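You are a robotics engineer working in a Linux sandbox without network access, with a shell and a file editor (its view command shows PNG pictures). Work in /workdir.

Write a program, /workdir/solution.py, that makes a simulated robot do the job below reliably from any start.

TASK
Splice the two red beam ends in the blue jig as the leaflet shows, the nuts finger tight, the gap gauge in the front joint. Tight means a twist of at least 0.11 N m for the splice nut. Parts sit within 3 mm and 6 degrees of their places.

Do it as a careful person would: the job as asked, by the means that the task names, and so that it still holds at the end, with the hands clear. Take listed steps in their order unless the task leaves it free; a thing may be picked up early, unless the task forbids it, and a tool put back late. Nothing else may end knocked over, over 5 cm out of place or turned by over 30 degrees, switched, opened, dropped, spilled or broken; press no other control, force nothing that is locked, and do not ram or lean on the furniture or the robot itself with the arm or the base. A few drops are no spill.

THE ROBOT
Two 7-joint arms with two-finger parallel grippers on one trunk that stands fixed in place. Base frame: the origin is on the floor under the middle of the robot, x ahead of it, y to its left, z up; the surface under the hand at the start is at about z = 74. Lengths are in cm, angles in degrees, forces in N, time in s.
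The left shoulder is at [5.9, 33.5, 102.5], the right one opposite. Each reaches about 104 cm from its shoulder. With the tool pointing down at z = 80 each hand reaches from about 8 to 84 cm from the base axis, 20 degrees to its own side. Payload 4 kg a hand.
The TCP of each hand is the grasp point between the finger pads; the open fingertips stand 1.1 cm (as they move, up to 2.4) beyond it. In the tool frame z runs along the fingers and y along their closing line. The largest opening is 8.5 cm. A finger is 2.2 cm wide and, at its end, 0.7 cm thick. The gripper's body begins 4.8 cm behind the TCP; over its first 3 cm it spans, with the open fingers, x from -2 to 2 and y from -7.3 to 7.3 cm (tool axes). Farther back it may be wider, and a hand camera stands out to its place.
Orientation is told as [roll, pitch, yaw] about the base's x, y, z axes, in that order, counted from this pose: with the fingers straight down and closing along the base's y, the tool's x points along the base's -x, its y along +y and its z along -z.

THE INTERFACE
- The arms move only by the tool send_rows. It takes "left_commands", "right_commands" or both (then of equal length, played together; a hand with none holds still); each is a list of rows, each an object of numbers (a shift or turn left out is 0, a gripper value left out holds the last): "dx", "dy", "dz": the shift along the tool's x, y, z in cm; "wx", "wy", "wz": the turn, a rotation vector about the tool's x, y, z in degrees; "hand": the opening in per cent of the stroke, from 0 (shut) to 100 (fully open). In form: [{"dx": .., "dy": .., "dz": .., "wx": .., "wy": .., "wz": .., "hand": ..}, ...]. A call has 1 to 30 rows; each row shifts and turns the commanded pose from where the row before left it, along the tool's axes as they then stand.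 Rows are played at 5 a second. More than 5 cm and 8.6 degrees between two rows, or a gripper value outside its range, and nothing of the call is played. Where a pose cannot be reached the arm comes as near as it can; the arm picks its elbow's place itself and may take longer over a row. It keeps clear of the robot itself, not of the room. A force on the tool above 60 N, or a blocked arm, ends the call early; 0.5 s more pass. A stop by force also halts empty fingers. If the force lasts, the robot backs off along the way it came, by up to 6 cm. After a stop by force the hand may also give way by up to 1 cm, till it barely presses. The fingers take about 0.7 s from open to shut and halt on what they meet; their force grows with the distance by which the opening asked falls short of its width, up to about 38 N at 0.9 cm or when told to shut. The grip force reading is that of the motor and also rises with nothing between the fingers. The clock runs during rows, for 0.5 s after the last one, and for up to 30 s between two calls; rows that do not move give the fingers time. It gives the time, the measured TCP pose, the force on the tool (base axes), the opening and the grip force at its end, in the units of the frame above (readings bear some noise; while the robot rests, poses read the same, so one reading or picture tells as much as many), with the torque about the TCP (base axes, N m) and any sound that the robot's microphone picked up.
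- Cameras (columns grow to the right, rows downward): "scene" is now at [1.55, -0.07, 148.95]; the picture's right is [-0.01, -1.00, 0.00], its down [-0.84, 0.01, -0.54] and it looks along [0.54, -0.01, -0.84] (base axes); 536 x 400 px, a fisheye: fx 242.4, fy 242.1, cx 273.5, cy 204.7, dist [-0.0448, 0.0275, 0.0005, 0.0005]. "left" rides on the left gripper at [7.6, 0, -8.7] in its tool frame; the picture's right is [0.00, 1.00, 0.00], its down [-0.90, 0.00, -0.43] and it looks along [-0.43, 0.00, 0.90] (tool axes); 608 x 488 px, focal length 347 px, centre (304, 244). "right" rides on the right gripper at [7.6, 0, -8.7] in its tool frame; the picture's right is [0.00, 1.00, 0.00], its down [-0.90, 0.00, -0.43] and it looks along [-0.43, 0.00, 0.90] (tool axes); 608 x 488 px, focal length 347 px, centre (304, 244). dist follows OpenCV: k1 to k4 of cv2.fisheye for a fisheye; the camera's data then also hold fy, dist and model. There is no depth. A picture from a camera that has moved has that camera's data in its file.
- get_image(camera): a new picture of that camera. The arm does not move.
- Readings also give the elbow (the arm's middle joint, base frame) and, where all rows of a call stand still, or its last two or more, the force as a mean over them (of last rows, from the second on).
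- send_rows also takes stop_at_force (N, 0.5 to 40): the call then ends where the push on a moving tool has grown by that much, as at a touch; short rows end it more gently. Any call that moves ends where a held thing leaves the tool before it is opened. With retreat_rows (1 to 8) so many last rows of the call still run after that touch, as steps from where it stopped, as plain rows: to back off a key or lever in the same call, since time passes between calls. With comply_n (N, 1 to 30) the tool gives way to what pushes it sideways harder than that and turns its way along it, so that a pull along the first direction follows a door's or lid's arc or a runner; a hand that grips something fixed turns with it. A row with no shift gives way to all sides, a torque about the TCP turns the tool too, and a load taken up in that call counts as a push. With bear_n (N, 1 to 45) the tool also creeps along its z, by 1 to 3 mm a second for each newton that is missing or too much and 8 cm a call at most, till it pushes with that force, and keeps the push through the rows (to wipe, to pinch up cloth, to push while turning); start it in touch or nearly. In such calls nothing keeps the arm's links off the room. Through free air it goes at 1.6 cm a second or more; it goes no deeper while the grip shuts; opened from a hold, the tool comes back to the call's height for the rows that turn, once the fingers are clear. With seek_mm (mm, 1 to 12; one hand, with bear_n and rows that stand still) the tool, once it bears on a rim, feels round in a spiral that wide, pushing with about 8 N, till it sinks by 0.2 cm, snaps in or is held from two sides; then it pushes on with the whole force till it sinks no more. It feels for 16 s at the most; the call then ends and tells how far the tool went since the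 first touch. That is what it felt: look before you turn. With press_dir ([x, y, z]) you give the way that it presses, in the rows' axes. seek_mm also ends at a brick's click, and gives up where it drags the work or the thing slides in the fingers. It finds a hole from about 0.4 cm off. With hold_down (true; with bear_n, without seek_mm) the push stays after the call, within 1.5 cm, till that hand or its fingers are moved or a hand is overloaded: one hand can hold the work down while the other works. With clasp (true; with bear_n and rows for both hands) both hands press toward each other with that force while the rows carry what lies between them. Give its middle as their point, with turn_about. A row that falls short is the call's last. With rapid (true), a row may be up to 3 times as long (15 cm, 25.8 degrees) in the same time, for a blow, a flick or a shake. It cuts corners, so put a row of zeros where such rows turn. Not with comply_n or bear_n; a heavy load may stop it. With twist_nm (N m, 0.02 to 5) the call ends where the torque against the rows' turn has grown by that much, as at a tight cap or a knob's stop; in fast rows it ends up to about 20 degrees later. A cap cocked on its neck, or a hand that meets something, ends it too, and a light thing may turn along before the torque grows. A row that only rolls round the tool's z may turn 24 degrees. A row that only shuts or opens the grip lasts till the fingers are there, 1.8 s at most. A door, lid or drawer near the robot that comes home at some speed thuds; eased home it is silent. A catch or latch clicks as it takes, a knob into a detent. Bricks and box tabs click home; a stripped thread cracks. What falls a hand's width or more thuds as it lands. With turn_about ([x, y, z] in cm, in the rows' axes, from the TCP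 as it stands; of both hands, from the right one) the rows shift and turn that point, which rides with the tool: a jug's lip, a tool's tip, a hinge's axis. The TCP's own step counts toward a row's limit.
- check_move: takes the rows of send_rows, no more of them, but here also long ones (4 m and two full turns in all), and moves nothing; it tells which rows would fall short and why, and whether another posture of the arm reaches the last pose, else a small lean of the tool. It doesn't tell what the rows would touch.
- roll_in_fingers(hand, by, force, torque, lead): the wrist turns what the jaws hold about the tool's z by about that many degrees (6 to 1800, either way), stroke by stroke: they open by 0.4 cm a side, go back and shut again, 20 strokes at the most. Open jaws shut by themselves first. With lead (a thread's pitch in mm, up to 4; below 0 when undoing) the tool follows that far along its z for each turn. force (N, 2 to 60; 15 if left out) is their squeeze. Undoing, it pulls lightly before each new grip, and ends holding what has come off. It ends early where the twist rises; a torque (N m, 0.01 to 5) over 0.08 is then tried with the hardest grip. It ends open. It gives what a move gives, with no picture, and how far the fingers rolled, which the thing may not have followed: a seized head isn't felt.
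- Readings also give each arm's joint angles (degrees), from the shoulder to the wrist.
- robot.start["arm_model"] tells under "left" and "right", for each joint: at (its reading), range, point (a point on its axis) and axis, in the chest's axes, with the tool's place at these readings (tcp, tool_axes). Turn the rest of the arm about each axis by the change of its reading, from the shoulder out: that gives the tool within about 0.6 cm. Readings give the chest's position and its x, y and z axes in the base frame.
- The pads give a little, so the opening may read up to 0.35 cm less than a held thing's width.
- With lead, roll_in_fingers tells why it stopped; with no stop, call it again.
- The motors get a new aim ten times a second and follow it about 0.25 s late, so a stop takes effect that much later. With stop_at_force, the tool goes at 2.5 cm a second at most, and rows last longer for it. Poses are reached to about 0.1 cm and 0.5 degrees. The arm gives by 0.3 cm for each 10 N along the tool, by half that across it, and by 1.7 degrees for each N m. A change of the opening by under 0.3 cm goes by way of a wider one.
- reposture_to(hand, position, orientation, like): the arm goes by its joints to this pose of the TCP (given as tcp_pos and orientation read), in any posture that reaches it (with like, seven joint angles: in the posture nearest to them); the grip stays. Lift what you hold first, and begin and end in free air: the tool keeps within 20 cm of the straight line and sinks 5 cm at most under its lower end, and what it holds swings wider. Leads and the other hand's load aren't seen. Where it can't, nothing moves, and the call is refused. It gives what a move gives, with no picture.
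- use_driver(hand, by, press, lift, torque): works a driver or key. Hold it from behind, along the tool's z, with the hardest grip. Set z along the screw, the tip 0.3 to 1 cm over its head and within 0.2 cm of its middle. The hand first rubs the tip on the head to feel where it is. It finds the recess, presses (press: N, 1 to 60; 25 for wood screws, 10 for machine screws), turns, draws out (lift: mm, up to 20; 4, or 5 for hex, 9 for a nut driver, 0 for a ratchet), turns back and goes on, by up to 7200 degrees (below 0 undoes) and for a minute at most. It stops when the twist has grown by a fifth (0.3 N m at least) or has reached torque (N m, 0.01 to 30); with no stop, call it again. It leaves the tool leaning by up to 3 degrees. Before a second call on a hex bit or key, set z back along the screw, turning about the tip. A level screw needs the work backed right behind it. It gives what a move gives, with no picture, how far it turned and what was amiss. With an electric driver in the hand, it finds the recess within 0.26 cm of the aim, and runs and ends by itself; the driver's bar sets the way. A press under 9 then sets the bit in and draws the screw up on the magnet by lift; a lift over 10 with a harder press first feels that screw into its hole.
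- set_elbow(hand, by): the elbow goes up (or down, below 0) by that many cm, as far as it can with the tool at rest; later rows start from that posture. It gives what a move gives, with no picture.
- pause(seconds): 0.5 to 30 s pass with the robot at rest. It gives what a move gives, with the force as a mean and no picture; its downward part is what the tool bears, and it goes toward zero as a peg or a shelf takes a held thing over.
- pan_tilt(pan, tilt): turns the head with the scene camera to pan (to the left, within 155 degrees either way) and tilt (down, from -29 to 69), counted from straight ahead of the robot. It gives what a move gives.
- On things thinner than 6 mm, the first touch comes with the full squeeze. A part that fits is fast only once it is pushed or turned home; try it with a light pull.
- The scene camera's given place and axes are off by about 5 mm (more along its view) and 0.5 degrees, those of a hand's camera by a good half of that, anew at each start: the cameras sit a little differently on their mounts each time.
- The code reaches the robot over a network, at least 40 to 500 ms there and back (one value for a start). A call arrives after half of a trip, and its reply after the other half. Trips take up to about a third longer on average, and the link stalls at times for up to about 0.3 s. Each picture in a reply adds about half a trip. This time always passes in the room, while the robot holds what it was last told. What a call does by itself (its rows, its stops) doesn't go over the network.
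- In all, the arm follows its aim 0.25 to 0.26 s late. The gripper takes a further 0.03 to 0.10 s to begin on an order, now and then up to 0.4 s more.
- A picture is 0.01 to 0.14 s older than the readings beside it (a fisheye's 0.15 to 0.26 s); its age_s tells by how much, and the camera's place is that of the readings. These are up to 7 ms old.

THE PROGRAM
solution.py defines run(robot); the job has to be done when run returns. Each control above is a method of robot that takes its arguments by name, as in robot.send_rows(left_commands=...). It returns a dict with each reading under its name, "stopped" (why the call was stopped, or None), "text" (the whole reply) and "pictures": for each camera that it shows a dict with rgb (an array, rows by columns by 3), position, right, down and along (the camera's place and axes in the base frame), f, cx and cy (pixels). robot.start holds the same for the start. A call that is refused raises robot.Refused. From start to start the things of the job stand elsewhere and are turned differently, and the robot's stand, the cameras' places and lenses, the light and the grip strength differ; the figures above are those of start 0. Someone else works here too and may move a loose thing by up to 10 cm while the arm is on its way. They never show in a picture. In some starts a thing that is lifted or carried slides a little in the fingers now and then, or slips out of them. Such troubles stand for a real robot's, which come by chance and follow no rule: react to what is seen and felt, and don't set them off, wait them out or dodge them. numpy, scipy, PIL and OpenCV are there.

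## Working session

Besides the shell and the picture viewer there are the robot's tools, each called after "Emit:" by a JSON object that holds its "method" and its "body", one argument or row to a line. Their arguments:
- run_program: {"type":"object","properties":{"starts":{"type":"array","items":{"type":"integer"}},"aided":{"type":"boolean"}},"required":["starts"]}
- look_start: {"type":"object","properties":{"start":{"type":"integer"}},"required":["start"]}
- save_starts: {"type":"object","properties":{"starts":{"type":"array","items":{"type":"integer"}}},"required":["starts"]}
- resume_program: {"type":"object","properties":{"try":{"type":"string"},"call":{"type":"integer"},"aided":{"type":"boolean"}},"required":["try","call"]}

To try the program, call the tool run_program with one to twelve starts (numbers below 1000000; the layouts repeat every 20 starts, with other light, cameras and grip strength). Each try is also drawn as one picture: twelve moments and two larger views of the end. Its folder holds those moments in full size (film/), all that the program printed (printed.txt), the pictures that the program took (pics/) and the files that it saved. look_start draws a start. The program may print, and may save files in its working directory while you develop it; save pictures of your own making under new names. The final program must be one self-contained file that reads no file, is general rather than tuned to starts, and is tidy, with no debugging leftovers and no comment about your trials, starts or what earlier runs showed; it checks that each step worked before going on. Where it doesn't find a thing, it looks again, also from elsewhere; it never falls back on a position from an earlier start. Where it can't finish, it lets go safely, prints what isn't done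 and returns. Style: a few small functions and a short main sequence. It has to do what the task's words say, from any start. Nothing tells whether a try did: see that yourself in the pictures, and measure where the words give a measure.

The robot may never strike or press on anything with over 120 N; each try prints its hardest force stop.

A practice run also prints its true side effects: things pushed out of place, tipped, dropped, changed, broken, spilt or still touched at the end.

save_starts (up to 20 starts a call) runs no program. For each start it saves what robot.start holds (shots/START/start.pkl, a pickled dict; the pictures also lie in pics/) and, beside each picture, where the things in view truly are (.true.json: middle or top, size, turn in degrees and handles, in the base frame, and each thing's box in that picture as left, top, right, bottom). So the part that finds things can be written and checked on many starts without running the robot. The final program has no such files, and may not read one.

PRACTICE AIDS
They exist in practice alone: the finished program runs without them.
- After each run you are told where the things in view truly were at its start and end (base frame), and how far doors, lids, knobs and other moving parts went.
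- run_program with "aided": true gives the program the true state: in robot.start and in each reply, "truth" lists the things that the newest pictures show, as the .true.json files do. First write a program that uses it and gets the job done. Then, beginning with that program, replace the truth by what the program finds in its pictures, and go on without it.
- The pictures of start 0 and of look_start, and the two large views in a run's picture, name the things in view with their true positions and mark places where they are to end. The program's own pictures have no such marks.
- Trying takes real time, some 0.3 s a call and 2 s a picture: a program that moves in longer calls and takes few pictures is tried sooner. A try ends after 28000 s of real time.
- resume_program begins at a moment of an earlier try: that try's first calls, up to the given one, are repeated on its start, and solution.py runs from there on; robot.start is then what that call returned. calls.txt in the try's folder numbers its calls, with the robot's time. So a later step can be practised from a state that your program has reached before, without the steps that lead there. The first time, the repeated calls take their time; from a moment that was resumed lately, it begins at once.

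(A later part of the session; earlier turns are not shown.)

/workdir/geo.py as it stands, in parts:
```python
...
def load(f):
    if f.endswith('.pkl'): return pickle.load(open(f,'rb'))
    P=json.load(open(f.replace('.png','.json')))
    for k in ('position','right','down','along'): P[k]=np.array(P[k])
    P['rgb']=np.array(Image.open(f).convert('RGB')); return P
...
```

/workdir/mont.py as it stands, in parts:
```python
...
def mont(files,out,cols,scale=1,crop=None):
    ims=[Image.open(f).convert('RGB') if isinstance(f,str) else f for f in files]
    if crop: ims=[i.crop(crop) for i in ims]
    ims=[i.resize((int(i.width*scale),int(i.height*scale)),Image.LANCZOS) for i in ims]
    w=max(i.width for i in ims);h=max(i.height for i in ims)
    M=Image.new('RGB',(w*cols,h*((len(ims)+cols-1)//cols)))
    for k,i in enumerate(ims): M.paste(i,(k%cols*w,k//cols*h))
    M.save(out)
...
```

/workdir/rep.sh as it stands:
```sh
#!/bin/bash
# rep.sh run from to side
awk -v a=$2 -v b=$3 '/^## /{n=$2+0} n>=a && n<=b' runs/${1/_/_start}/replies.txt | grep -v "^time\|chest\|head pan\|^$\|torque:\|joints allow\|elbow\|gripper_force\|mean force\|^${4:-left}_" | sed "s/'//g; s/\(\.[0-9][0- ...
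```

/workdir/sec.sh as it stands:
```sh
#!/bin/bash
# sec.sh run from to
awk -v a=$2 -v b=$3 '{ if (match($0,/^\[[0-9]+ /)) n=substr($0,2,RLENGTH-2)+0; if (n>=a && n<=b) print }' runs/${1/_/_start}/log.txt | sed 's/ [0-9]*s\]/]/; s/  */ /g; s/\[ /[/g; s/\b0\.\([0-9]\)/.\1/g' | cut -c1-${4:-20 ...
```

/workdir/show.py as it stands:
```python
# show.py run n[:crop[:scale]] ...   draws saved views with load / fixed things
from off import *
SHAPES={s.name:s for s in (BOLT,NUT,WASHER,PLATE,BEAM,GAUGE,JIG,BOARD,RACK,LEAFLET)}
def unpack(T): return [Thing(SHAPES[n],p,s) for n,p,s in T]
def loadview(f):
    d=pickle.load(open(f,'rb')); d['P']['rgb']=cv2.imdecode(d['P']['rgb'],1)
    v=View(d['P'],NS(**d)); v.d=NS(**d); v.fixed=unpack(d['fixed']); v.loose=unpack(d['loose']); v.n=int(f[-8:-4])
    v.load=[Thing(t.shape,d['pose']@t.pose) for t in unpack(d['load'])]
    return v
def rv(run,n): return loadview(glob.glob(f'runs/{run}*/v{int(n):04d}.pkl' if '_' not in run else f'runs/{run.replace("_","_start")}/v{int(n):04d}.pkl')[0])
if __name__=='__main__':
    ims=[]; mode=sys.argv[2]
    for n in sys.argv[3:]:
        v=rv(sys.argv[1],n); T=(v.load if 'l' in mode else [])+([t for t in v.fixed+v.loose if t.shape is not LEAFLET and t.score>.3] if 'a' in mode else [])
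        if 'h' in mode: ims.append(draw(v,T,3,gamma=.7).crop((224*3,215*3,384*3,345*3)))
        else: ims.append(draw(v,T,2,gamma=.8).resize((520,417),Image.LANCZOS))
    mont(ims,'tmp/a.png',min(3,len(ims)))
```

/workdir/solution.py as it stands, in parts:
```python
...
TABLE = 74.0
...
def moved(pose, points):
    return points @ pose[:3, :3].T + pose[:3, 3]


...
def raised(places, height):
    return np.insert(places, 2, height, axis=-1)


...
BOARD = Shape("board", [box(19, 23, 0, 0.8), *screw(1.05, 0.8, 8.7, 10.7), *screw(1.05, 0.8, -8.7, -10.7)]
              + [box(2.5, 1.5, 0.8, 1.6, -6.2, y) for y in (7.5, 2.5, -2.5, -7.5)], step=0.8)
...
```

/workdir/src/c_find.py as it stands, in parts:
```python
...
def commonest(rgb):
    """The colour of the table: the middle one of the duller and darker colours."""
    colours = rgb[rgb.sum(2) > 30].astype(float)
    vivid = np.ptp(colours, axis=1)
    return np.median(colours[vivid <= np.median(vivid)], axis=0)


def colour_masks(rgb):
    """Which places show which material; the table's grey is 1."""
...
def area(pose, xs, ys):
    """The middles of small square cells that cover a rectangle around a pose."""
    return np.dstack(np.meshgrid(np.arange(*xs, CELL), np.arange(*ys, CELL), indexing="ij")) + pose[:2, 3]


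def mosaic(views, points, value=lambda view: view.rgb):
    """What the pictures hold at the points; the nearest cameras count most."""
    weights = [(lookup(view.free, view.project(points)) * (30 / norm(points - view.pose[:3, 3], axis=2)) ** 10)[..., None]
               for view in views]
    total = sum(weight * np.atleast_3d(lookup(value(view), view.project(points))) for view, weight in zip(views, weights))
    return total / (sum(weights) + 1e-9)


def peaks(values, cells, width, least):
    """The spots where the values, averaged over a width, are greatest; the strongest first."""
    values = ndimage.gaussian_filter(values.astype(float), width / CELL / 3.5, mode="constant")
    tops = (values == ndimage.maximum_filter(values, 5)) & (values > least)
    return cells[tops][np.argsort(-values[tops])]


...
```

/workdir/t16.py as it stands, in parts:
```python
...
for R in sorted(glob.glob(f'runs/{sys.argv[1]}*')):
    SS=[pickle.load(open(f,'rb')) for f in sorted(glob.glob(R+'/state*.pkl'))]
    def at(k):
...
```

Emit:
{"method": "run_program", "body": {
  "starts": [5,6,9,10,28,36],
  "aided": true
}}

```text
start 5: the program ran to its end; ended at 1229 s after 689 calls; force stops 0; side effects: none; picture: runs/016_start5/film.png
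truly, at the start (base frame, cm): splice bolt middle [40.9, -22.3, 75.9], turned -167.0 degrees; splice washer middle [48.3, -16.0, 75.7], turned -87.0 degrees; splice bolt middle [72.0, -7.6, 75.9], turned -169.0 degrees; splice washer middle [48.7, -21.0, 75.7], turned -90.0 degrees; splice bolt middle [70.5, 9.1, 75.9], turned -15.0 degrees; splice washer middle [48.7, -26.0, 75.7], turned -90.0 degrees; splice bolt middle [48.7, 1.4, 75.9], turned -175.0 degrees; splice washer middle [59.2, -17.3, 74.9], turned -106.0 degrees; cover plate middle [44.0, 32.0, 76.3], turned -90.0 degrees; beam end middle [74.7, 43.5, 76.7], turned 73.0 degrees; cover plate middle [53.0, 32.0, 76.3], turned -90.0 degrees; beam end middle [69.3, 27.8, 76.7], turned -73.0 degrees; gap gauge middle [45.1, 15.1, 75.4], turned -100.0 degrees; splice nut middle [44.4, -0.2, 74.5], turned -3.0 degrees; splice nut middle [53.5, -17.4, 75.3], turned 141.0 degrees; splice nut middle [56.9, -24.1, 75.3], turned 37.0 degrees
truly, at the end (base frame, cm): splice bolt middle [60.0, 12.0, 78.1], turned -151.0 degrees; splice bolt middle [60.0, -2.1, 78.1], turned -150.0 degrees; splice bolt middle [60.0, 7.4, 78.1], turned -151.0 degrees; splice bolt middle [60.0, 2.5, 78.1], turned -148.0 degrees; cover plate middle [60.0, 4.9, 77.3], turned 90.0 degrees; beam end middle [60.0, 9.8, 77.8], turned -91.0 degrees; cover plate middle [59.9, 5.0, 78.3], turned -90.0 degrees; beam end middle [59.9, 0.2, 77.8], turned -90.0 degrees; gap gauge middle [55.2, 4.9, 80.5], turned 91.0 degrees; splice nut middle [44.4, -0.2, 74.5], turned -3.0 degrees
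Mishap: the cover plate slipped out of the fingers.
Mishap: the beam end slipped out of the fingers.
Mishap: the beam end slipped out of the fingers.
Mishap: the cover plate slipped out of the fingers.
Mishap: the gap gauge slipped out of the fingers.
The splice is complete.

start 6: the program ran to its end; ended at 1770 s after 1038 calls; force stops 0; side effects: none; picture: runs/016_start6/film.png
truly, at the start (base frame, cm): splice bolt middle [40.0, -10.5, 75.9], turned 115.0 degrees; splice washer middle [43.7, -26.0, 75.7], turned -90.0 degrees; splice bolt middle [36.3, -34.8, 75.9], turned 110.0 degrees; splice washer middle [43.7, -31.0, 75.7], turned -90.0 degrees; splice bolt middle [66.6, -33.9, 75.9], turned -84.0 degrees; splice washer middle [48.6, -38.4, 74.9], turned -85.0 degrees; splice bolt middle [46.0, -9.8, 75.9], turned 175.0 degrees; splice washer middle [43.7, -41.0, 75.7], turned -90.0 degrees; cover plate middle [39.0, 22.0, 76.3], turned -90.0 degrees; beam end middle [60.8, 35.0, 76.7], turned -162.0 degrees; cover plate middle [48.0, 22.0, 76.3], turned -90.0 degrees; beam end middle [59.7, 15.7, 76.7], turned -117.0 degrees; gap gauge middle [43.4, -3.0, 75.4], turned -112.0 degrees; splice nut middle [44.4, -19.6, 74.5], turned 25.0 degrees; splice nut middle [51.3, -26.1, 75.3], turned -92.0 degrees; splice nut middle [53.0, -33.4, 75.3], turned -46.0 degrees
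truly, at the end (base frame, cm): splice bolt middle [55.0, -2.5, 78.1], turned 90.0 degrees; splice bolt middle [55.0, 2.1, 78.1], turned 150.0 degrees; splice bolt middle [55.0, -7.5, 78.1], turned -90.0 degrees; splice washer middle [48.6, -38.4, 74.9], turned -85.0 degrees; splice washer middle [43.7, -41.0, 75.7], turned -90.0 degrees; cover plate middle [49.0, 3.9, 75.7], turned -90.0 degrees; beam end middle [55.1, -9.8, 77.8], turned 90.0 degrees; cover plate middle [55.0, -5.0, 77.3], turned 90.0 degrees; beam end middle [55.0, -0.2, 78.3], turned -90.0 degrees; gap gauge middle [43.4, -3.0, 75.4], turned -112.0 degrees; splice nut middle [44.8, -46.0, 75.0], turned -83.0 degrees; leaflet middle [79.4, 1.9, 87.3], turned -90.0 degrees
Mishap: the cover plate slipped out of the fingers.
Mishap: there is no way to take hold of the cover plate.
Mishap: there is no way to take hold of the cover plate.
Mishap: there is no way to take hold of the cover plate.
Mishap: the beam end does not go into its place.
Mishap: the beam end does not sit right.
Mishap: the beam end does not go into its place.
Mishap: the beam end does not sit right.
Mishap: the beam end does not sit right.
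Mishap: the beam end does not sit right.
Mishap: the beam end does not sit right.

start 9: the program ran to its end; ended at 1611 s after 914 calls; force stops 0; side effects: none; picture: runs/016_start9/film.png
truly, at the start (base frame, cm): splice bolt middle [34.3, -9.2, 75.9], turned 94.0 degrees; splice washer middle [43.6, -19.0, 74.9], turned -107.0 degrees; splice bolt middle [62.5, -6.5, 75.9], turned -156.0 degrees; splice washer middle [38.7, -21.0, 75.7], turned -90.0 degrees; splice bolt middle [48.5, -40.2, 75.9], turned 86.0 degrees; splice washer middle [38.7, -26.0, 75.7], turned -90.0 degrees; splice bolt middle [36.0, -4.2, 75.9], turned 13.0 degrees; splice washer middle [38.7, -31.0, 75.7], turned -90.0 degrees; cover plate middle [34.0, 32.0, 76.3], turned -90.0 degrees; beam end middle [57.5, 42.9, 76.7], turned -113.0 degrees; cover plate middle [43.0, 32.0, 76.3], turned -90.0 degrees; beam end middle [56.8, 28.5, 76.7], turned -77.0 degrees; gap gauge middle [31.0, -1.1, 75.4], turned 147.0 degrees; splice nut middle [44.1, -12.2, 75.3], turned 101.0 degrees; splice nut middle [48.3, -21.9, 75.3], turned -156.0 degrees; splice nut middle [49.5, -30.1, 75.3], turned -94.0 degrees
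truly, at the end (base frame, cm): splice bolt middle [50.0, 12.0, 78.1], turned 90.0 degrees; splice washer middle [43.6, -19.0, 74.9], turned -107.0 degrees; splice bolt middle [50.0, 2.5, 78.1], turned -150.0 degrees; splice bolt middle [50.0, 7.4, 78.1], turned 28.0 degrees; cover plate middle [50.6, 5.0, 79.9], turned -90.0 degrees; beam end middle [50.1, 9.8, 77.8], turned -90.0 degrees; beam end middle [50.0, 0.2, 77.8], turned 90.0 degrees; gap gauge middle [31.0, -1.1, 75.4], turned 147.0 degrees; splice nut middle [44.1, -12.2, 75.3], turned 101.0 degrees; splice nut middle [48.3, -21.9, 75.3], turned -156.0 degrees
Mishap: the cover plate slipped out of the fingers.
Mishap: the beam end slipped out of the fingers.
Mishap: the cover plate slipped out of the fingers.
Mishap: there is no way to take hold of the cover plate.
Mishap: there is no way to take hold of the cover plate.
Mishap: there is no way to take hold of the cover plate.
Mishap: there is no way to take hold of the cover plate.
Mishap: there is no way to take hold of the cover plate.
Mishap: there is no way to take hold of the cover plate.
Mishap: there is no way to take hold of the cover plate.
Mishap: there is no way to take hold of the cover plate.
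Mishap: there is no way to take hold of the cover plate.
Mishap: there is no way to take hold of the cover plate.
Mishap: there is no way to take hold of the cover plate.
Mishap: there is no way to take hold of the cover plate.
Not fitted: 1 x cover plate, 1 x gap gauge

start 10: the program ran to its end; ended at 947 s after 572 calls; force stops 0; side effects: none; picture: runs/016_start10/film.png
truly, at the start (base frame, cm): splice bolt middle [40.1, -41.7, 75.9], turned -96.0 degrees; splice washer middle [48.7, -26.0, 75.7], turned -90.0 degrees; splice bolt middle [75.9, -45.0, 75.9], turned 68.0 degrees; splice washer middle [57.0, -36.7, 74.9], turned -89.0 degrees; splice bolt middle [71.7, -3.8, 75.9], turned -61.0 degrees; splice washer middle [52.4, -32.8, 74.9], turned -103.0 degrees; splice bolt middle [40.5, -24.4, 75.9], turned 21.0 degrees; splice washer middle [52.8, -39.1, 74.9], turned -82.0 degrees; cover plate middle [44.0, 22.0, 76.3], turned -90.0 degrees; beam end middle [71.0, 29.9, 76.7], turned 110.0 degrees; cover plate middle [53.0, 22.0, 76.3], turned -90.0 degrees; beam end middle [68.8, 14.4, 76.7], turned -90.0 degrees; gap gauge middle [46.2, -11.3, 75.4], turned 65.0 degrees; splice nut middle [68.1, -20.1, 74.5], turned -78.0 degrees; splice nut middle [57.8, -32.5, 75.3], turned -48.0 degrees; splice nut middle [52.9, -26.9, 75.3], turned 26.0 degrees
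truly, at the end (base frame, cm): splice bolt middle [60.0, -2.5, 78.1], turned -92.0 degrees; splice bolt middle [60.0, -12.0, 78.1], turned 90.0 degrees; splice bolt middle [60.0, -7.5, 78.1], turned -28.0 degrees; splice washer middle [52.4, -32.8, 74.9], turned -103.0 degrees; splice bolt middle [60.0, 2.1, 78.1], turned 29.0 degrees; splice washer middle [52.8, -39.1, 74.9], turned -82.0 degrees; cover plate middle [60.0, -5.0, 77.3], turned -90.0 degrees; beam end middle [60.0, -9.8, 77.8], turned 90.0 degrees; cover plate middle [60.0, -5.0, 78.3], turned 90.0 degrees; beam end middle [60.0, -0.2, 77.8], turned 90.0 degrees; gap gauge middle [55.3, -4.9, 80.5], turned 89.0 degrees; splice nut middle [68.1, -20.1, 74.5], turned -78.0 degrees; splice nut middle [57.8, -32.5, 75.3], turned -48.0 degrees; splice nut middle [59.5, -41.1, 75.3], turned -63.0 degrees
Mishap: the beam end slipped out of the fingers.
Mishap: the beam end slipped out of the fingers.
Mishap: the cover plate slipped out of the fingers.
The splice is complete.

start 28: the program ran to its end; ended at 1268 s after 726 calls; force stops 0; side effects: none; picture: runs/016_start28/film.png
truly, at the start (base frame, cm): splice bolt middle [51.9, -17.1, 76.7], turned -21.0 degrees; splice washer middle [38.7, -21.0, 75.7], turned -90.0 degrees; splice washer middle [38.7, -26.0, 75.7], turned -90.0 degrees; splice bolt middle [39.0, -4.8, 74.8], turned -85.0 degrees; splice washer middle [49.5, -36.1, 74.9], turned -113.0 degrees; splice bolt middle [50.6, -22.9, 76.7], turned -52.0 degrees; splice washer middle [49.1, -28.3, 74.9], turned -89.0 degrees; cover plate middle [34.0, 27.0, 76.3], turned -90.0 degrees; beam end middle [69.9, 36.3, 76.7], turned -82.0 degrees; cover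 plate middle [43.0, 27.0, 76.3], turned -90.0 degrees; beam end middle [54.6, 21.6, 76.7], turned -73.0 degrees; gap gauge middle [32.7, 13.2, 75.4], turned -92.0 degrees; splice nut middle [45.5, -21.5, 75.3], turned -109.0 degrees; splice nut middle [43.0, -26.7, 75.3], turned 128.0 degrees; splice nut middle [45.0, -31.9, 75.3], turned -78.0 degrees; splice nut middle [44.6, -36.1, 75.3], turned -50.0 degrees
truly, at the end (base frame, cm): splice bolt middle [50.0, 2.4, 78.1], turned -30.0 degrees; splice bolt middle [50.0, -2.5, 78.1], turned -150.0 degrees; splice bolt middle [50.0, 7.0, 78.1], turned -30.0 degrees; cover plate middle [49.9, 0.0, 77.3], turned -90.0 degrees; beam end middle [50.0, 4.7, 77.8], turned 91.0 degrees; cover plate middle [50.0, 0.0, 78.3], turned 90.0 degrees; beam end middle [50.0, -4.8, 77.8], turned -90.0 degrees; gap gauge middle [45.3, -0.1, 80.5], turned -90.0 degrees
Mishap: the cover plate slipped out of the fingers.
Mishap: the beam end slipped out of the fingers.
Mishap: the gap gauge slipped out of the fingers.
The splice is complete.

start 36: the program ran to its end; ended at 1895 s after 1038 calls; force stops 0; side effects: none; picture: runs/016_start36/film.png
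truly, at the start (base frame, cm): splice bolt middle [45.7, -37.2, 75.9], turned -64.0 degrees; splice washer middle [53.7, -16.0, 75.7], turned -90.0 degrees; splice bolt middle [50.2, 13.7, 75.9], turned 109.0 degrees; splice washer middle [54.6, -21.0, 75.7], turned -97.0 degrees; splice bolt middle [71.3, -1.2, 76.9], turned 79.0 degrees; splice washer middle [63.8, -21.8, 74.9], turned -56.0 degrees; splice bolt middle [44.6, -9.0, 75.9], turned -139.0 degrees; splice washer middle [53.7, -31.0, 75.7], turned -90.0 degrees; cover plate middle [50.6, 32.0, 76.3], turned -89.0 degrees; beam end middle [74.8, 42.1, 76.7], turned -114.0 degrees; cover plate middle [58.0, 32.0, 76.3], turned -90.0 degrees; beam end middle [74.1, 27.3, 76.7], turned -58.0 degrees; gap gauge middle [50.5, 5.8, 75.4], turned -26.0 degrees; splice nut middle [59.3, -2.8, 75.5], turned 172.0 degrees; splice nut middle [58.6, -15.4, 75.3], turned 127.0 degrees; splice nut middle [58.7, -23.6, 75.3], turned -105.0 degrees
truly, at the end (base frame, cm): splice bolt middle [65.0, 12.0, 78.1], turned 30.0 degrees; splice washer middle [53.7, -16.0, 75.7], turned -90.0 degrees; splice bolt middle [65.0, 7.4, 78.1], turned 150.0 degrees; splice washer middle [54.6, -21.0, 75.7], turned -97.0 degrees; splice bolt middle [65.0, 2.5, 78.1], turned 92.0 degrees; splice washer middle [63.8, -21.8, 74.9], turned -56.0 degrees; splice bolt middle [65.0, -2.1, 78.1], turned -150.0 degrees; cover plate middle [65.0, 5.0, 77.3], turned 90.0 degrees; beam end middle [65.1, 9.7, 77.8], turned -90.0 degrees; cover plate middle [62.0, 24.0, 74.7], turned -141.0 degrees; beam end middle [65.0, 0.2, 77.8], turned -90.0 degrees; gap gauge middle [51.5, 0.8, 75.4], turned -29.0 degrees; splice nut middle [49.1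, -1.1, 74.5], turned -59.0 degrees; splice nut middle [63.1, -27.0, 75.3], turned -85.0 degrees; leaflet middle [94.7, 10.0, 87.3], turned -93.0 degrees
Mishap: the cover plate slipped out of the fingers.
Mishap: the nut does not run down its bolt.
Mishap: the nut does not run down its bolt.
Mishap: the beam end slipped out of the fingers.
Mishap: the cover plate slipped out of the fingers.
Mishap: there is no way to take hold of the cover plate.
Mishap: there is no way to take hold of the cover plate.
Mishap: there is no way to take hold of the cover plate.
Mishap: there is no way to take hold of the cover plate.
Mishap: there is no way to take hold of the cover plate.
Mishap: there is no way to take hold of the cover plate.
Mishap: there is no way to take hold of the cover plate.
```

```bash
cd /workdir; for s in 5 6 9 10 28 36; do echo "== $s"; grep "INJECT\|TROUBLE\|FOUND cover\|FOUND beam\|FOUND nut\|FOUND gap\|SURVEY" runs/016_start$s/log.txt | sed 's/ [0-9]*s\]/]/; s/  */ /g; s/\[ /[/g; s/ out of the fingers//; s/there is no way to take hold of the cover plate/noway/' | cut -c1-125 | head -32; done
```

```text
== 5
[93] SURVEY () jig100 leaf100 rack100 beam63 beam59 gap 60 cove68 cove63 bolt55 bolt52 nut52 bolt52 bolt50 nut40 nut39 nut38 
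[297] FOUND cover plate [43.99 31.99 76.3 ] -0.10 0.00 0.65 fit ('left', -39, 0, 0, 5.0, 6.2)
[306] INJECT cover plate 2 14 [-14.52 24.62 9.38] 0.06
[308] TROUBLE the cover plate slipped [45.5 29.48 85.39]
[335] FOUND cover plate [45.59 29.58 76.3 ] 1.83 0.00 0.64 fit ('left', -33, 0, 0, 5.0, 6.2)
[374] FOUND beam end [69.29 27.77 76.75] 16.81 0.00 0.64 fit ('left', -44, 0, 0, 0.6, 2.2)
[384] TROUBLE the beam end slipped [72.08 26.17 88.93]
[411] FOUND beam end [77.14 32.51 76.75] 174.39 0.00 0.63 fit ('left', -44, 0, 0, 0.6, 2.2)
[448] FOUND beam end [74.72 44.03 76.75] 166.38 0.00 0.63 fit ('left', -44, 0, 0, 0.6, 2.2)
[460] TROUBLE the beam end slipped [69.12 37.57 86.75]
[481] FOUND beam end [72.63 40.07 76.75] 164.98 0.00 0.66 fit ('left', -44, 0, 0, 0.6, 2.2)
[514] FOUND cover plate [53.02 31.97 76.3 ] -0.04 0.00 0.64 fit ('left', -39, 0, 0, 5.0, 6.2)
[525] INJECT cover plate 4 38 [-6.39 24.67 9.46] -15.67
[527] TROUBLE the cover plate slipped [53.65 29.63 85.35]
[554] FOUND cover plate [53.7 29.67 76.3 ] 165.14 0.00 0.65 fit ('left', -33, 0, 0, 5.0, 6.2)
[590] FOUND gap gauge [45.12 15.05 75.4 ] 169.49 0.00 0.60 fit ('left', -39, 0, 0, 1.7, 2.9)
[603] INJECT gap gauge 12 36 [-11.45 6.69 9.71] 113.28
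[605] TROUBLE the gap gauge slipped [48.54 11.69 85.83]
[632] FOUND gap gauge [45.21 9.27 74.84] 45.68 89.12 0.53 MOVE ('left', 7, 36, 53, 3.2, 4.4)
[658] FOUND gap gauge [46.44 7.87 75.4 ] -105.73 0.00 0.62 fit ('left', -39, 0, 0, 1.7, 2.9)
== 6
[94] SURVEY () jig100 leaf100 boar100 rack100 beam60 beam57 gap 57 cove68 cove61 wash72 wash69 wash68 wash67 bolt55 bolt54 nu
[252] FOUND cover plate [39.02 22.01 76.3 ] -0.17 0.00 0.63 fit ('left', -39, 0, 0, 5.0, 6.2)
[262] INJECT cover plate 8 14 [-5.74 9.78 10.34] -0.23
[264] TROUBLE the cover plate slipped [49.24 4.76 86.2 ]
[291] FOUND cover plate [48. 21.97 76.3 ] 179.81 0.00 0.59 fit ('left', -39, 0, 0, 5.0, 6.2)
[328] FOUND beam end [60.84 34.99 76.75] 108.35 0.00 0.65 fit ('left', -44, 0, 0, 0.6, 2.2)
[365] FOUND cover plate [48.82 3.97 75.77] 0.35 4.39 0.59 MOVE None
[365] TROUBLE noway [49.29 4.78 87.22]
[390] FOUND cover plate [48.82 4. 75.78] 0.39 4.49 0.58 MOVE None
[390] TROUBLE noway [48.85 3.92 86.81]
[415] FOUND cover plate [48.84 3.99 75.77] 0.36 4.37 0.57 MOVE None
[415] TROUBLE noway [48.81 3.99 86.73]
[440] FOUND beam end [59.76 15.77 76.75] 152.95 0.00 0.63 fit ('left', -44, 0, 0, 0.6, 2.2)
[538] TROUBLE the beam end does not go into its place [50.52 -0.27 84.45]
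[575] FOUND beam end [39.01 -10.95 76.75] 120.59 0.00 0.64 fit ('right', -43, 0, 0, 0.6, 2.2)
[606] TROUBLE the beam end does not sit right [55.07 -0.34 86.74]
[631] FOUND beam end [54.92 -0.33 78.22] -0.30 4.32 0.46 fit ('right', -43, 4, 0, 0.6, 2.2)
[723] TROUBLE the beam end does not go into its place [50.25 -0.55 84.45]
[758] FOUND beam end [38.92 -11.05 76.75] 44.93 0.00 0.64 fit ('right', -44, 0, 0, 0.6, 2.2)
[802] TROUBLE the beam end does not sit right [54.86 -0.22 86.59]
[827] FOUND beam end [55.01 -0.33 78.24] 0.02 4.36 0.48 fit ('right', -43, 4, 0, 0.6, 2.2)
[858] TROUBLE the beam end does not sit right [54.95 -0.31 86.85]
[883] FOUND beam end [55.02 -0.19 78.23] -0.18 4.28 0.48 fit ('right', -42, 4, 0, 0.6, 2.2)
[920] TROUBLE the beam end does not sit right [55.05 -0.22 86.85]
[986] SURVEY (55, 16) gap 54 wash69 wash68 wash65 wash65 nut55 nut53 nut52 nut49 cove56 beam47
[995] FOUND beam end [54.97 -0.18 78.28] -0.67 4.62 0.45 fit ('left', -42, 5, 0, 0.6, 2.2)
[1022] TROUBLE the beam end does not sit right [54.95 -0.21 86.8 ]
== 9
[93] SURVEY () jig100 leaf100 boar100 rack100 beam62 beam59 gap 53 cove67 cove64 wash69 wash69 wash68 wash66 nut55 nut53 bolt
[254] FOUND cover plate [34. 32. 76.3] -0.09 0.00 0.66 fit ('left', -39, 0, 0, 5.0, 6.2)
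[263] INJECT cover plate 4 14 [-11.73 19.45 9.65] 0.02
[265] TROUBLE the cover plate slipped [38.23 24.57 85.56]
[292] FOUND cover plate [43. 31.99 76.3 ] 0.65 0.00 0.65 fit ('left', -23, 0, 0, 5.0, 6.2)
[334] FOUND beam end [56.82 28.45 76.75] 13.15 0.00 0.64 fit ('left', -44, 0, 0, 0.6, 2.2)
[345] INJECT beam end 22 42 [2.62 13.31 12.32] -90.89
[347] TROUBLE the beam end slipped [52.67 13.55 89.27]
[374] FOUND beam end [50.06 18.63 78.41] 92.35 22.22 0.57 fit ('left', -44, 22, 0, 0.6, 2.2)
[411] FOUND beam end [57.48 42.93 76.75] 156.86 0.00 0.65 fit ('left', -44, 0, 0, 0.6, 2.2)
[444] FOUND cover plate [37.76 21.23 75.6 ] 7.11 7.89 0.59 fit ('left', -39, 8, 0, 5.0, 6.2)
[457] INJECT cover plate 10 12 [0.15 -0.08 11.74] 0.14
[459] TROUBLE the cover plate slipped [50.14 4.93 87.59]
[486] FOUND cover plate [50.57 5. 79.89] 0.32 42.59 0.57 MOVE None
[486] TROUBLE noway [50.62 5.04 90.87]
[511] FOUND cover plate [50.57 5. 79.87] 0.32 43.10 0.53 MOVE None
[511] TROUBLE noway [50.64 4.98 90.9 ]
[536] FOUND cover plate [50.57 5. 79.89] 0.31 42.65 0.56 MOVE None
[536] TROUBLE noway [50.68 4.96 90.93]
[602] SURVEY (55, 16) gap 58 wash67 wash66 wash69 wash65 nut50 nut50 nut55 nut54 cove55
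[611] FOUND cover plate [50.55 4.98 79.82] 0.28 41.87 0.52 MOVE None
[611] TROUBLE noway [50.59 5.01 90.98]
[636] FOUND cover plate [50.58 5. 79.85] 0.30 42.55 0.53 MOVE None
[636] TROUBLE noway [50.52 5.06 90.89]
[661] FOUND cover plate [50.55 4.99 79.84] 0.29 41.91 0.52 MOVE None
[661] TROUBLE noway [50.56 4.8 90.89]
[727] SURVEY (-30, 16) gap 59 wash64 wash61 wash66 wash63 nut52 nut53 nut50 nut47 cove59
[736] FOUND cover plate [50.58 4.98 79.9 ] 0.29 42.79 0.56 MOVE None
[736] TROUBLE noway [50.57 5.1 91.09]
[761] FOUND cover plate [50.57 5. 79.89] 0.30 43.36 0.53 MOVE None
[761] TROUBLE noway [50.58 5.17 90.98]
[786] FOUND cover plate [50.59 4.99 79.9 ] 0.32 42.66 0.56 MOVE None
== 10
[94] SURVEY () jig100 leaf100 boar100 rack100 beam62 beam60 gap 60 cove68 cove63 wash69 wash68 wash67 wash65 nut58 bolt57 bol
[304] FOUND cover plate [44.01 22. 76.3 ] -0.11 0.00 0.66 fit ('left', -39, 0, 0, 5.0, 6.2)
[339] FOUND beam end [70.97 29.85 76.75] 19.97 0.00 0.64 fit ('left', -44, 0, 0, 0.6, 2.2)
[352] INJECT beam end 19 44 [4.6 22.86 12.13] -67.17
[354] TROUBLE the beam end slipped [66.6 13.43 89.12]
[381] FOUND beam end [64.48 19.76 79.09] 100.53 35.43 0.53 fit ('left', -44, 35, 0, 0.6, 2.2)
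[419] FOUND beam end [68.87 14.31 76.75] 0.43 0.00 0.63 fit ('left', -44, 0, 0, 0.6, 2.2)
[432] INJECT beam end 11 38 [7.24 11.51 9.95] -51.04
[434] TROUBLE the beam end slipped [64.31 10.16 86.91]
[461] FOUND beam end [66.3 6.85 77.3 ] 137.38 7.13 0.60 fit ('left', -44, 7, 0, 0.6, 2.2)
[499] FOUND cover plate [53.02 21.97 76.3 ] -0.10 0.00 0.63 fit ('left', -39, 0, 0, 5.0, 6.2)
[510] INJECT cover plate 38 38 [0. -0.02 9.76] -179.50
[512] TROUBLE the cover plate slipped [60.08 -5.04 85.54]
[541] FOUND gap gauge [46.16 -11.3 75.4 ] -24.96 0.00 0.61 fit ('right', -39, 0, 0, 1.7, 2.9)
== 28
[93] SURVEY () jig100 leaf100 boar100 rack100 beam62 beam56 gap 58 cove69 cove62 wash69 wash69 wash68 wash64 nut54 bolt54 nut
[368] FOUND cover plate [34. 27.01 76.3 ] 179.86 0.00 0.65 fit ('left', -39, 0, 0, 5.0, 6.2)
[377] INJECT cover plate 13 14 [-0.14 -0.14 8.78] 179.84
[379] TROUBLE the cover plate slipped [49.82 -0.08 84.51]
[415] FOUND beam end [54.59 21.55 76.75] 17.27 0.00 0.63 fit ('left', -44, 0, 0, 0.6, 2.2)
[455] FOUND beam end [69.92 36.29 76.75] 7.86 0.00 0.65 fit ('left', -44, 0, 0, 0.6, 2.2)
[464] INJECT beam end 20 39 [9.68 14.56 10.39] -90.94
[466] TROUBLE the beam end slipped [59.81 19.25 87.3 ]
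[493] FOUND beam end [58.67 14.3 77.28] 113.74 7.23 0.60 fit ('left', -44, 7, 0, 0.6, 2.2)
[528] FOUND cover plate [43. 26.98 76.3 ] -0.13 0.00 0.65 fit ('left', -39, 0, 0, 5.0, 6.2)
[565] FOUND gap gauge [32.67 13.24 75.4 ] 177.83 0.00 0.60 fit ('left', -39, 0, 0, 1.7, 2.9)
[576] INJECT gap gauge 7 10 [-6.62 1.7 11.72] 179.64
[578] TROUBLE the gap gauge slipped [43.32 1.7 87.94]
[646] SURVEY (55, 16) wash65 wash66 wash65 wash63 nut54 nut52 nut56 nut57 gap 52
[655] FOUND gap gauge [27.79 1.77 74.84] -0.26 91.41 0.61 MOVE ('right', 20, 36, 55, 3.2, 4.4)
[682] FOUND gap gauge [36.47 3.02 75.4 ] -60.47 0.00 0.60 fit ('right', -39, 0, 0, 1.7, 2.9)
== 36
[94] SURVEY () jig100 leaf100 boar100 rack100 beam62 beam60 gap 57 cove67 cove64 wash69 wash69 wash68 wash68 bolt59 bolt56 bo
[340] FOUND cover plate [50.59 32.05 76.3 ] 0.49 0.00 0.65 fit ('left', -37, 0, 0, 5.0, 6.2)
[352] INJECT cover plate 3 14 [-11.79 22.18 9.73] 0.49
[354] TROUBLE the cover plate slipped [53.2 27.17 85.59]
[381] FOUND cover plate [53.3 27.11 76.61] 1.72 7.95 0.63 fit ('left', -15, 11, 8, 5.0, 6.2)
[415] FOUND nut [59.34 -2.86 75.45] 23.26 0.00 0.54 fit ('left', -27, 0, 0, 1.9, 2.5)
[470] TROUBLE the nut does not run down its bolt [65. 0.2 80.93]
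[497] FOUND nut [58.85 0.29 75.45] 63.15 0.00 0.52 fit ('left', -33, 0, 0, 1.9, 3.1)
[559] TROUBLE the nut does not run down its bolt [64.96 0.19 80.87]
[586] FOUND nut [70.4 -0.02 75.45] 44.15 0.00 0.55 MOVE ('left', -19, 12, 12, 1.9, 3.1)
[615] FOUND beam end [74.11 27.27 76.75] 31.70 0.00 0.65 fit ('left', -44, 0, 0, 0.6, 2.2)
[655] FOUND beam end [74.76 42.12 76.75] 155.94 0.00 0.62 fit ('left', -44, 0, 0, 0.6, 2.2)
[668] INJECT beam end 4 13 [6.47 26.31 8.06] 164.00
[670] TROUBLE the beam end slipped [66.99 32.63 84.94]
[691] FOUND beam end [68.24 32.32 76.75] 164.02 0.00 0.64 fit ('left', -44, 0, 0, 0.6, 2.2)
[730] FOUND cover plate [57.97 32.02 76.3 ] 0.72 0.00 0.65 fit ('left', -39, 0, 0, 5.0, 6.2)
[739] INJECT cover plate 9 38 [-5.33 20.76 9.81] -40.79
[741] TROUBLE the cover plate slipped [59.66 25.72 85.75]
[768] FOUND cover plate [61.99 23.99 74.7 ] 128.95 10.95 0.62 MOVE None
[768] TROUBLE noway [62.16 23.95 85.67]
[793] FOUND cover plate [62.02 23.97 74.72] 129.04 10.37 0.58 MOVE None
[793] TROUBLE noway [62.02 23.96 85.68]
[818] FOUND cover plate [61.98 23.99 74.69] 128.99 10.77 0.63 MOVE None
[818] TROUBLE noway [61.97 24.02 85.59]
[884] SURVEY (55, 16) wash66 wash62 wash64 nut54 nut53 nut57 wash68 cove59 gap 60 nut50
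[895] FOUND cover plate [62. 23.98 74.7 ] 129.00 10.71 0.62 MOVE None
[895] TROUBLE noway [62.05 23.95 85.69]
[920] FOUND cover plate [62.02 23.97 74.72] 129.01 10.31 0.58 MOVE None
[920] TROUBLE noway [61.92 23.92 85.62]
[945] FOUND cover plate [61.99 23.99 74.72] 129.00 11.12 0.62 MOVE None
[945] TROUBLE noway [62.12 23.94 85.67]
[1011] SURVEY (-30, 16) wash64 wash62 wash63 nut56 nut55 nut53 wash67 cove59 gap 60 nut49
```

```bash
cd /workdir && ./rep.sh 016_10 309 316 right 250 | sed 's/joint angles.*//'; ./sec.sh 016_5 374 384; ./rep.sh 016_5 383 384 right 420 | sed 's/joint angles: \[[^]]*\]//';  ./sec.sh 016_5 448 460; ./rep.sh 016_5 459 460 right 420 | sed 's/joint angles: \[[^]]*\]//'; grep SURVEY runs/016_start5/log.txt
```

```text
309 send_rows {commands: (10, ), stop_at_force: 5} tcp_pos: [43.96, 21.94, 78.75] orientation: [0.2, -0.1, 90.1] contact_force: [0.7, -0.9, -0.6] gripper_width: 6.26 
310 send_rows {commands: (7, ), stop_at_force: 3.5} tcp_pos: [44.02, 22.02, 78.16] orientation: [-0.1, 0.1, 89.7] contact_force: [0.0, 0.6, 0.6] gripper_width: 6.26 
311 send_rows {commands: (2, {hand: 0.0})} tcp_pos: [44.02, 22.02, 78.17] orientation: [0.0, 0.1, 89.7] contact_force: [-0.7, 0.5, 3.4] gripper_width: 4.98 
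312 send_rows {commands: (11, ), stop_at_force: 20} tcp_pos: [44.03, 22.0, 83.15] orientation: [0.0, 0.1, 89.7] contact_force: [-0.1, 0.1, -3.8] gripper_width: 4.98 
313 send_rows {commands: (14, )} tcp_pos: [59.95, -4.9, 84.72] orientation: [-0.2, 0.2, 89.7] contact_force: [0.2, -0.1, -4.1] gripper_width: 4.98 
314 send_rows {commands: (1, {})} tcp_pos: [59.94, -4.89, 84.71] orientation: [-0.2, 0.2, 89.7] contact_force: [-0.7, 0.3, -4.6] gripper_width: 4.98 
315 get_image {camera: left} 
316 send_rows {commands: (7, ), stop_at_force: 5} tcp_pos: [60.04, -4.97, 82.5] orientation: [-0.6, 0.7, 89.6] contact_force: [-1.6, -0.5, -3.4] gripper_width: 4.98 

[374] FOUND beam end [69.29 27.77 76.75] 16.81 .00 .64 fit ('left', -44, 0, 0, .6, 2.2)
[377] last look [0. .01] .61
[381] down [.04 .03 -.03]
[382] gripped .62 [-1.6 -.5 .6]
[384] stopped: stopped in row 8 (left hand): the held thing left the tool; the commanded pose is now the measured one
[384] TROUBLE the beam end slipped out of the fingers [72.08 26.17 88.93]

383 send_rows {commands: (11, ), stop_at_force: 20} tcp_pos: [73.95, 29.16, 84.61] orientation: [-0.1, 0.1, -73.2] contact_force: [0.0, 0.1, -7.8] gripper_width: 0.62  
384 send_rows {commands: (30, )} tcp_pos: [72.08, 26.17, 88.93] orientation: [0.2, -0.1, -93.1] contact_force: [0.7, -0.2, -0.6] gripper_width: 0.0  stopped in row 8 (left hand): the held thing left the tool 

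[448] FOUND beam end [74.72 44.03 76.75] 166.38 .00 .63 fit ('left', -44, 0, 0, .6, 2.2)
[451] last look [.01 -.01] .61
[457] down [.07 -.04 .11]
[458] gripped .68 [-1.3 .5 .4]
[460] stopped: stopped in row 10 (left hand): the held thing left the tool; the commanded pose is now the measured one
[460] TROUBLE the beam end slipped out of the fingers [69.12 37.57 86.75]

459 send_rows {commands: (11, ), stop_at_force: 20} tcp_pos: [70.19, 45.1, 84.53] orientation: [-0.1, -0.2, -103.4] contact_force: [0.1, 0.4, -6.7] gripper_width: 0.62  
460 send_rows {commands: (30, )} tcp_pos: [69.12, 37.57, 86.75] orientation: [-0.2, -0.2, -138.8] contact_force: [-0.5, -1.2, 0.3] gripper_width: 0.0  stopped in row 10 (left hand): the held thing left the tool 

[93 132s] SURVEY () jig100 leaf100 rack100 beam63 beam59 gap 60 cove68 cove63 bolt55 bolt52 nut52 bolt52 bolt50 nut40 nut39 nut38 nut32 nut29 nut29 wash28 nut28 nut27 nut27 wash27 nut26 nut26 nut25
```

```bash
cd /workdir && cat > t19.py <<'E'
from show import *
ims=[]
for R in sys.argv[1:]:
    R='runs/'+R.replace('_','_start'); S=pickle.load(open(sorted(glob.glob(R+'/state*.pkl'))[0],'rb'))
    V=[loadview(f) for f in sorted(glob.glob(R+'/v*.pkl')) if int(f[-8:-4])<=S['n']]; V=[v for v in V if 'survey' in v.d.by]
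    cells=area(S['jig'],(-22,28),(-55,55)); rgb=mosaic(V,raised(cells,TABLE+2)); c=commonest(rgb); M=colour_masks(rgb/c)
    bd=[p for n,p,s in S['fixed'] if n=='board']; ctr=bd[0][:2,3] if bd else S['jig'][:2,3]+[-5,-28.5]
    sel=(abs(cells-ctr)<8).all(2)
    print(R,len(V),c,'board',np.median((rgb/c)[sel],0),'share %.2f'%M[BOARD][sel].mean(),peaks(M[BOARD],cells,22,.5)[:1],bd and ctr-S['jig'][:2,3])
    ims.append(Image.fromarray(np.vstack([rgb[::-1,::-1],np.dstack([M[BOARD][::-1,::-1]*255]*3)]).astype('uint8')).resize((825,750)))
mont(ims[:1],'tmp/a.png',1)
E
export OMP_NUM_THREADS=1 OPENBLAS_NUM_THREADS=1; python t19.py 016_5 016_6 016_9 016_10 015_20 015_21 015_23 015_24 015_27 015_28 015_32 015_33 015_34 015_36 015_37 015_39
```

```text
runs/016_start5 16 [102.38 102.5  103.  ] board [1.37 1.2  0.93] share 0.59 [] []
runs/016_start6 16 [85.58 85.84 85.64] board [1.48 1.27 0.94] share 0.90 [[ 50.2 -33.6]] [ -5.02 -28.5 ]
runs/016_start9 16 [78.26 79.12 76.7 ] board [1.53 1.28 0.94] share 0.89 [[ 45.21 -23.61]] [ -5.03 -28.53]
runs/016_start10 16 [ 93.71  95.78 100.38] board [1.56 1.3  0.96] share 0.87 [[ 54.8 -33.2]] [ -5.02 -28.5 ]
runs/015_start20 16 [77.02 80.99 84.15] board [1.57 1.31 0.95] share 0.90 [[ 54.81 -28.61]] [ -5.03 -28.49]
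runs/015_start21 16 [79.31 74.07 70.59] board [1.44 1.21 0.89] share 0.91 [[ 49.79 -34.01]] [ -5.   -28.52]
runs/015_start23 16 [72.3  71.29 69.  ] board [1.67 1.39 1.01] share 0.90 [[ 49.8  -23.62]] [ -5.02 -28.47]
runs/015_start24 16 [92.1  92.49 91.69] board [1.56 1.31 0.93] share 0.90 [[ 45.21 -39.41]] [ -5.04 -28.5 ]
runs/015_start27 16 [78.15 80.33 79.97] board [1.48 1.24 0.93] share 0.89 [[ 54.79 -33.61]] [ -5.04 -28.47]
runs/015_start28 16 [82.55 85.55 85.13] board [1.47 1.23 0.9 ] share 0.86 [[ 44.39 -29.01]] [ -4.98 -28.5 ]
runs/015_start32 16 [89.53 93.59 94.58] board [1.45 1.21 0.88] share 0.91 [[ 59.8  -24.03]] [ -5.01 -28.46]
runs/015_start33 16 [114.38 106.61 101.17] board [1.7  1.42 1.05] share 0.90 [[ 45.2  -23.61]] [ -5.01 -28.48]
runs/015_start34 16 [111.32 109.11 104.85] board [1.56 1.32 0.97] share 0.89 [[ 54.4 -28.6]] [ -5.03 -28.49]
runs/015_start36 16 [91.14 89.   86.66] board [1.39 1.16 0.86] share 0.90 [[ 59.82 -24.42]] [ -5.03 -28.49]
runs/015_start37 16 [94.2  92.78 95.51] board [1.53 1.28 0.94] share 0.90 [[ 50.2  -29.02]] [ -4.99 -28.5 ]
runs/015_start39 16 [101.45  98.98  97.73] board [1.43 1.22 0.91] share 0.89 [[ 59.82 -38.61]] [ -5.04 -28.53]
```

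View /workdir/tmp/a.png

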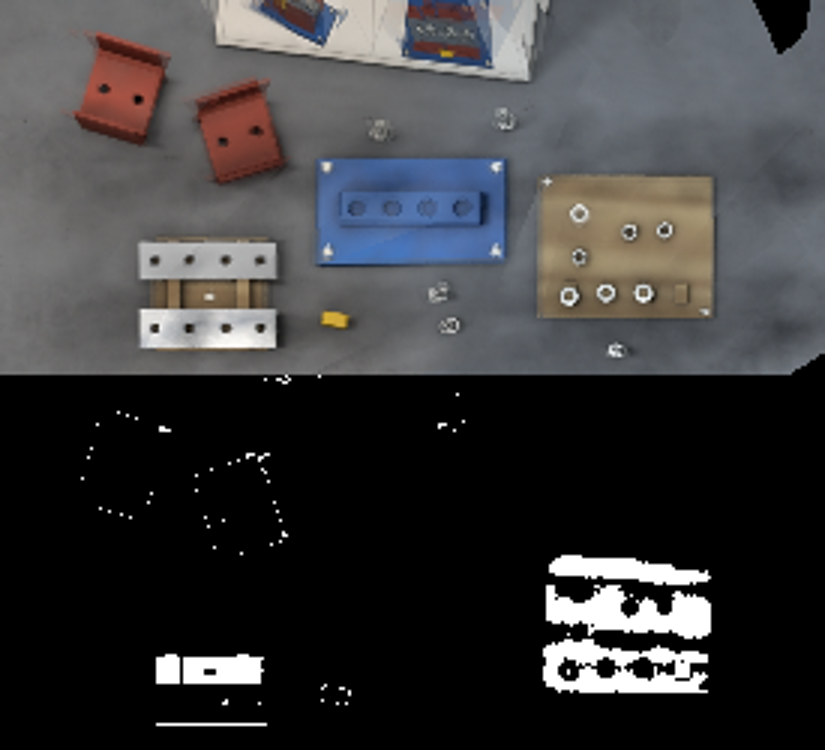

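```bash
cd /workdir && cat > t19.py <<'E'
from show import *
for R in sorted(glob.glob('runs/01[156]_*')):
    F=sorted(glob.glob(R+'/state*.pkl'),key=lambda f:int(f.split('state')[1][:-4]))
    if not F: continue
    S=pickle.load(open(F[0],'rb'))
    V=[loadview(f) for f in sorted(glob.glob(R+'/v*.pkl')) if int(f[-8:-4])<=S['n']][-16:]
    cells=area(S['jig'],(-22,28),(-55,55)); rgb=mosaic(V,raised(cells,TABLE+2)); c=commonest(rgb); n=rgb/c; r,g,b=np.moveaxis(n,2,0)+1e-6
    def sel(ctr,w): return (abs(cells-ctr)<w).all(2)
    P={}
    for nm,p,s in S['loose']: P.setdefault(nm,p[:2,3])
    bd=sel(S['jig'][:2,3]+[-5,-28.5],8); be=sel(P['beam end'],4); ga=sel(P['gap gauge'],.9); tb=(np.ptp(n,axis=2)<.3*r)&(r>.3)&(r<1.3)
    lf=[p for nm,p,s in S['fixed'] if nm=='leaflet']; l=sel(moved(lf[0],np.array([2,0,0]))[:2],1.2) if lf else tb
    print(R[5:],'board r/b',np.percentile((r/b)[bd],[20,90]),'table',np.percentile((r/b)[tb],[2,98]),'beam r/g',np.percentile((r/g)[be],[15]),'g/b',np.percentile((g/b)[be],[90]),'gauge g/b',np.percentile((g/b)[ga],[40]),'r/g',np.percentile((r/g)[ga],[60]),'leaf',np.percentile(np.minimum(r,b)[l],[70]))
E
export OMP_NUM_THREADS=1 OPENBLAS_NUM_THREADS=1; python t19.py 2>&1 | tr -d '[]'
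```

```text
011_start0 board r/b 1.56 1.65 table 0.96 1.17 beam r/g 1.9 g/b 1.22 gauge g/b 2.72 r/g 1.21 leaf 1.79
011_start17 board r/b 1.72 1.83 table 0.94 1.16 beam r/g 1.82 g/b 1.24 gauge g/b 3.06 r/g 1.28 leaf 1.92
011_start2 board r/b 1.6  1.71 table 0.98 1.24 beam r/g 1.95 g/b 1.25 gauge g/b 3.39 r/g 1.23 leaf 1.81
011_start4 board r/b 1.63 1.74 table 0.96 1.19 beam r/g 1.93 g/b 1.23 gauge g/b 2.75 r/g 1.21 leaf 1.97
015_start20 board r/b 1.62 1.71 table 0.93 1.14 beam r/g 1.81 g/b 1.19 gauge g/b 2.88 r/g 1.25 leaf 1.92
015_start21 board r/b 1.57 1.68 table 0.96 1.16 beam r/g 2. g/b 1.26 gauge g/b 3.14 r/g 1.23 leaf 1.92
015_start23 board r/b 1.59 1.7  table 0.97 1.17 beam r/g 1.99 g/b 1.28 gauge g/b 3.04 r/g 1.23 leaf 1.99
015_start24 board r/b 1.61 1.72 table 0.97 1.21 beam r/g 1.96 g/b 1.22 gauge g/b 2.76 r/g 1.22 leaf 1.68
015_start27 board r/b 1.57 1.66 table 0.96 1.16 beam r/g 1.93 g/b 1.23 gauge g/b 2.93 r/g 1.23 leaf 2.
015_start28 board r/b 1.58 1.69 table 0.97 1.15 beam r/g 1.92 g/b 1.21 gauge g/b 2.78 r/g 1.22 leaf 2.04
015_start32 board r/b 1.59 1.7  table 0.96 1.1  beam r/g 1.8 g/b 1.19 gauge g/b 2.81 r/g 1.23 leaf 1.86
015_start33 board r/b 1.57 1.68 table 0.96 1.18 beam r/g 1.87 g/b 1.22 gauge g/b 2.9 r/g 1.19 leaf 1.84
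015_start34 board r/b 1.55 1.66 table 0.97 1.13 beam r/g 1.93 g/b 1.23 gauge g/b 2.75 r/g 1.21 leaf 1.95
015_start36 board r/b 1.56 1.67 table 0.96 1.17 beam r/g 1.92 g/b 1.25 gauge g/b 3.12 r/g 1.24 leaf 2.12
015_start37 board r/b 1.61 1.72 table 0.93 1.16 beam r/g 1.89 g/b 1.19 gauge g/b 2.86 r/g 1.24 leaf 1.88
015_start39 board r/b 1.52 1.62 table 0.94 1.22 beam r/g 2.04 g/b 1.28 gauge g/b 3. r/g 1.21 leaf 1.97
016_start10 board r/b 1.57 1.68 table 0.97 1.17 beam r/g 1.84 g/b 1.22 gauge g/b 2.73 r/g 1.23 leaf 1.87
016_start28 board r/b 1.58 1.69 table 0.97 1.15 beam r/g 1.92 g/b 1.21 gauge g/b 2.77 r/g 1.23 leaf 2.05
016_start36 board r/b 1.57 1.67 table 0.96 1.18 beam r/g 1.91 g/b 1.25 gauge g/b 3.11 r/g 1.24 leaf 2.12
016_start5 board r/b 1.43 1.52 table 0.88 1.2  beam r/g 1.91 g/b 1.23 gauge g/b 2.83 r/g 1.23 leaf 1.83
016_start6 board r/b 1.53 1.63 table 0.94 1.21 beam r/g 1.91 g/b 1.24 gauge g/b 3.52 r/g 1.25 leaf 1.94
016_start9 board r/b 1.58 1.68 table 0.97 1.17 beam r/g 1.98 g/b 1.25 gauge g/b 3.26 r/g 1.24 leaf 1.97
```

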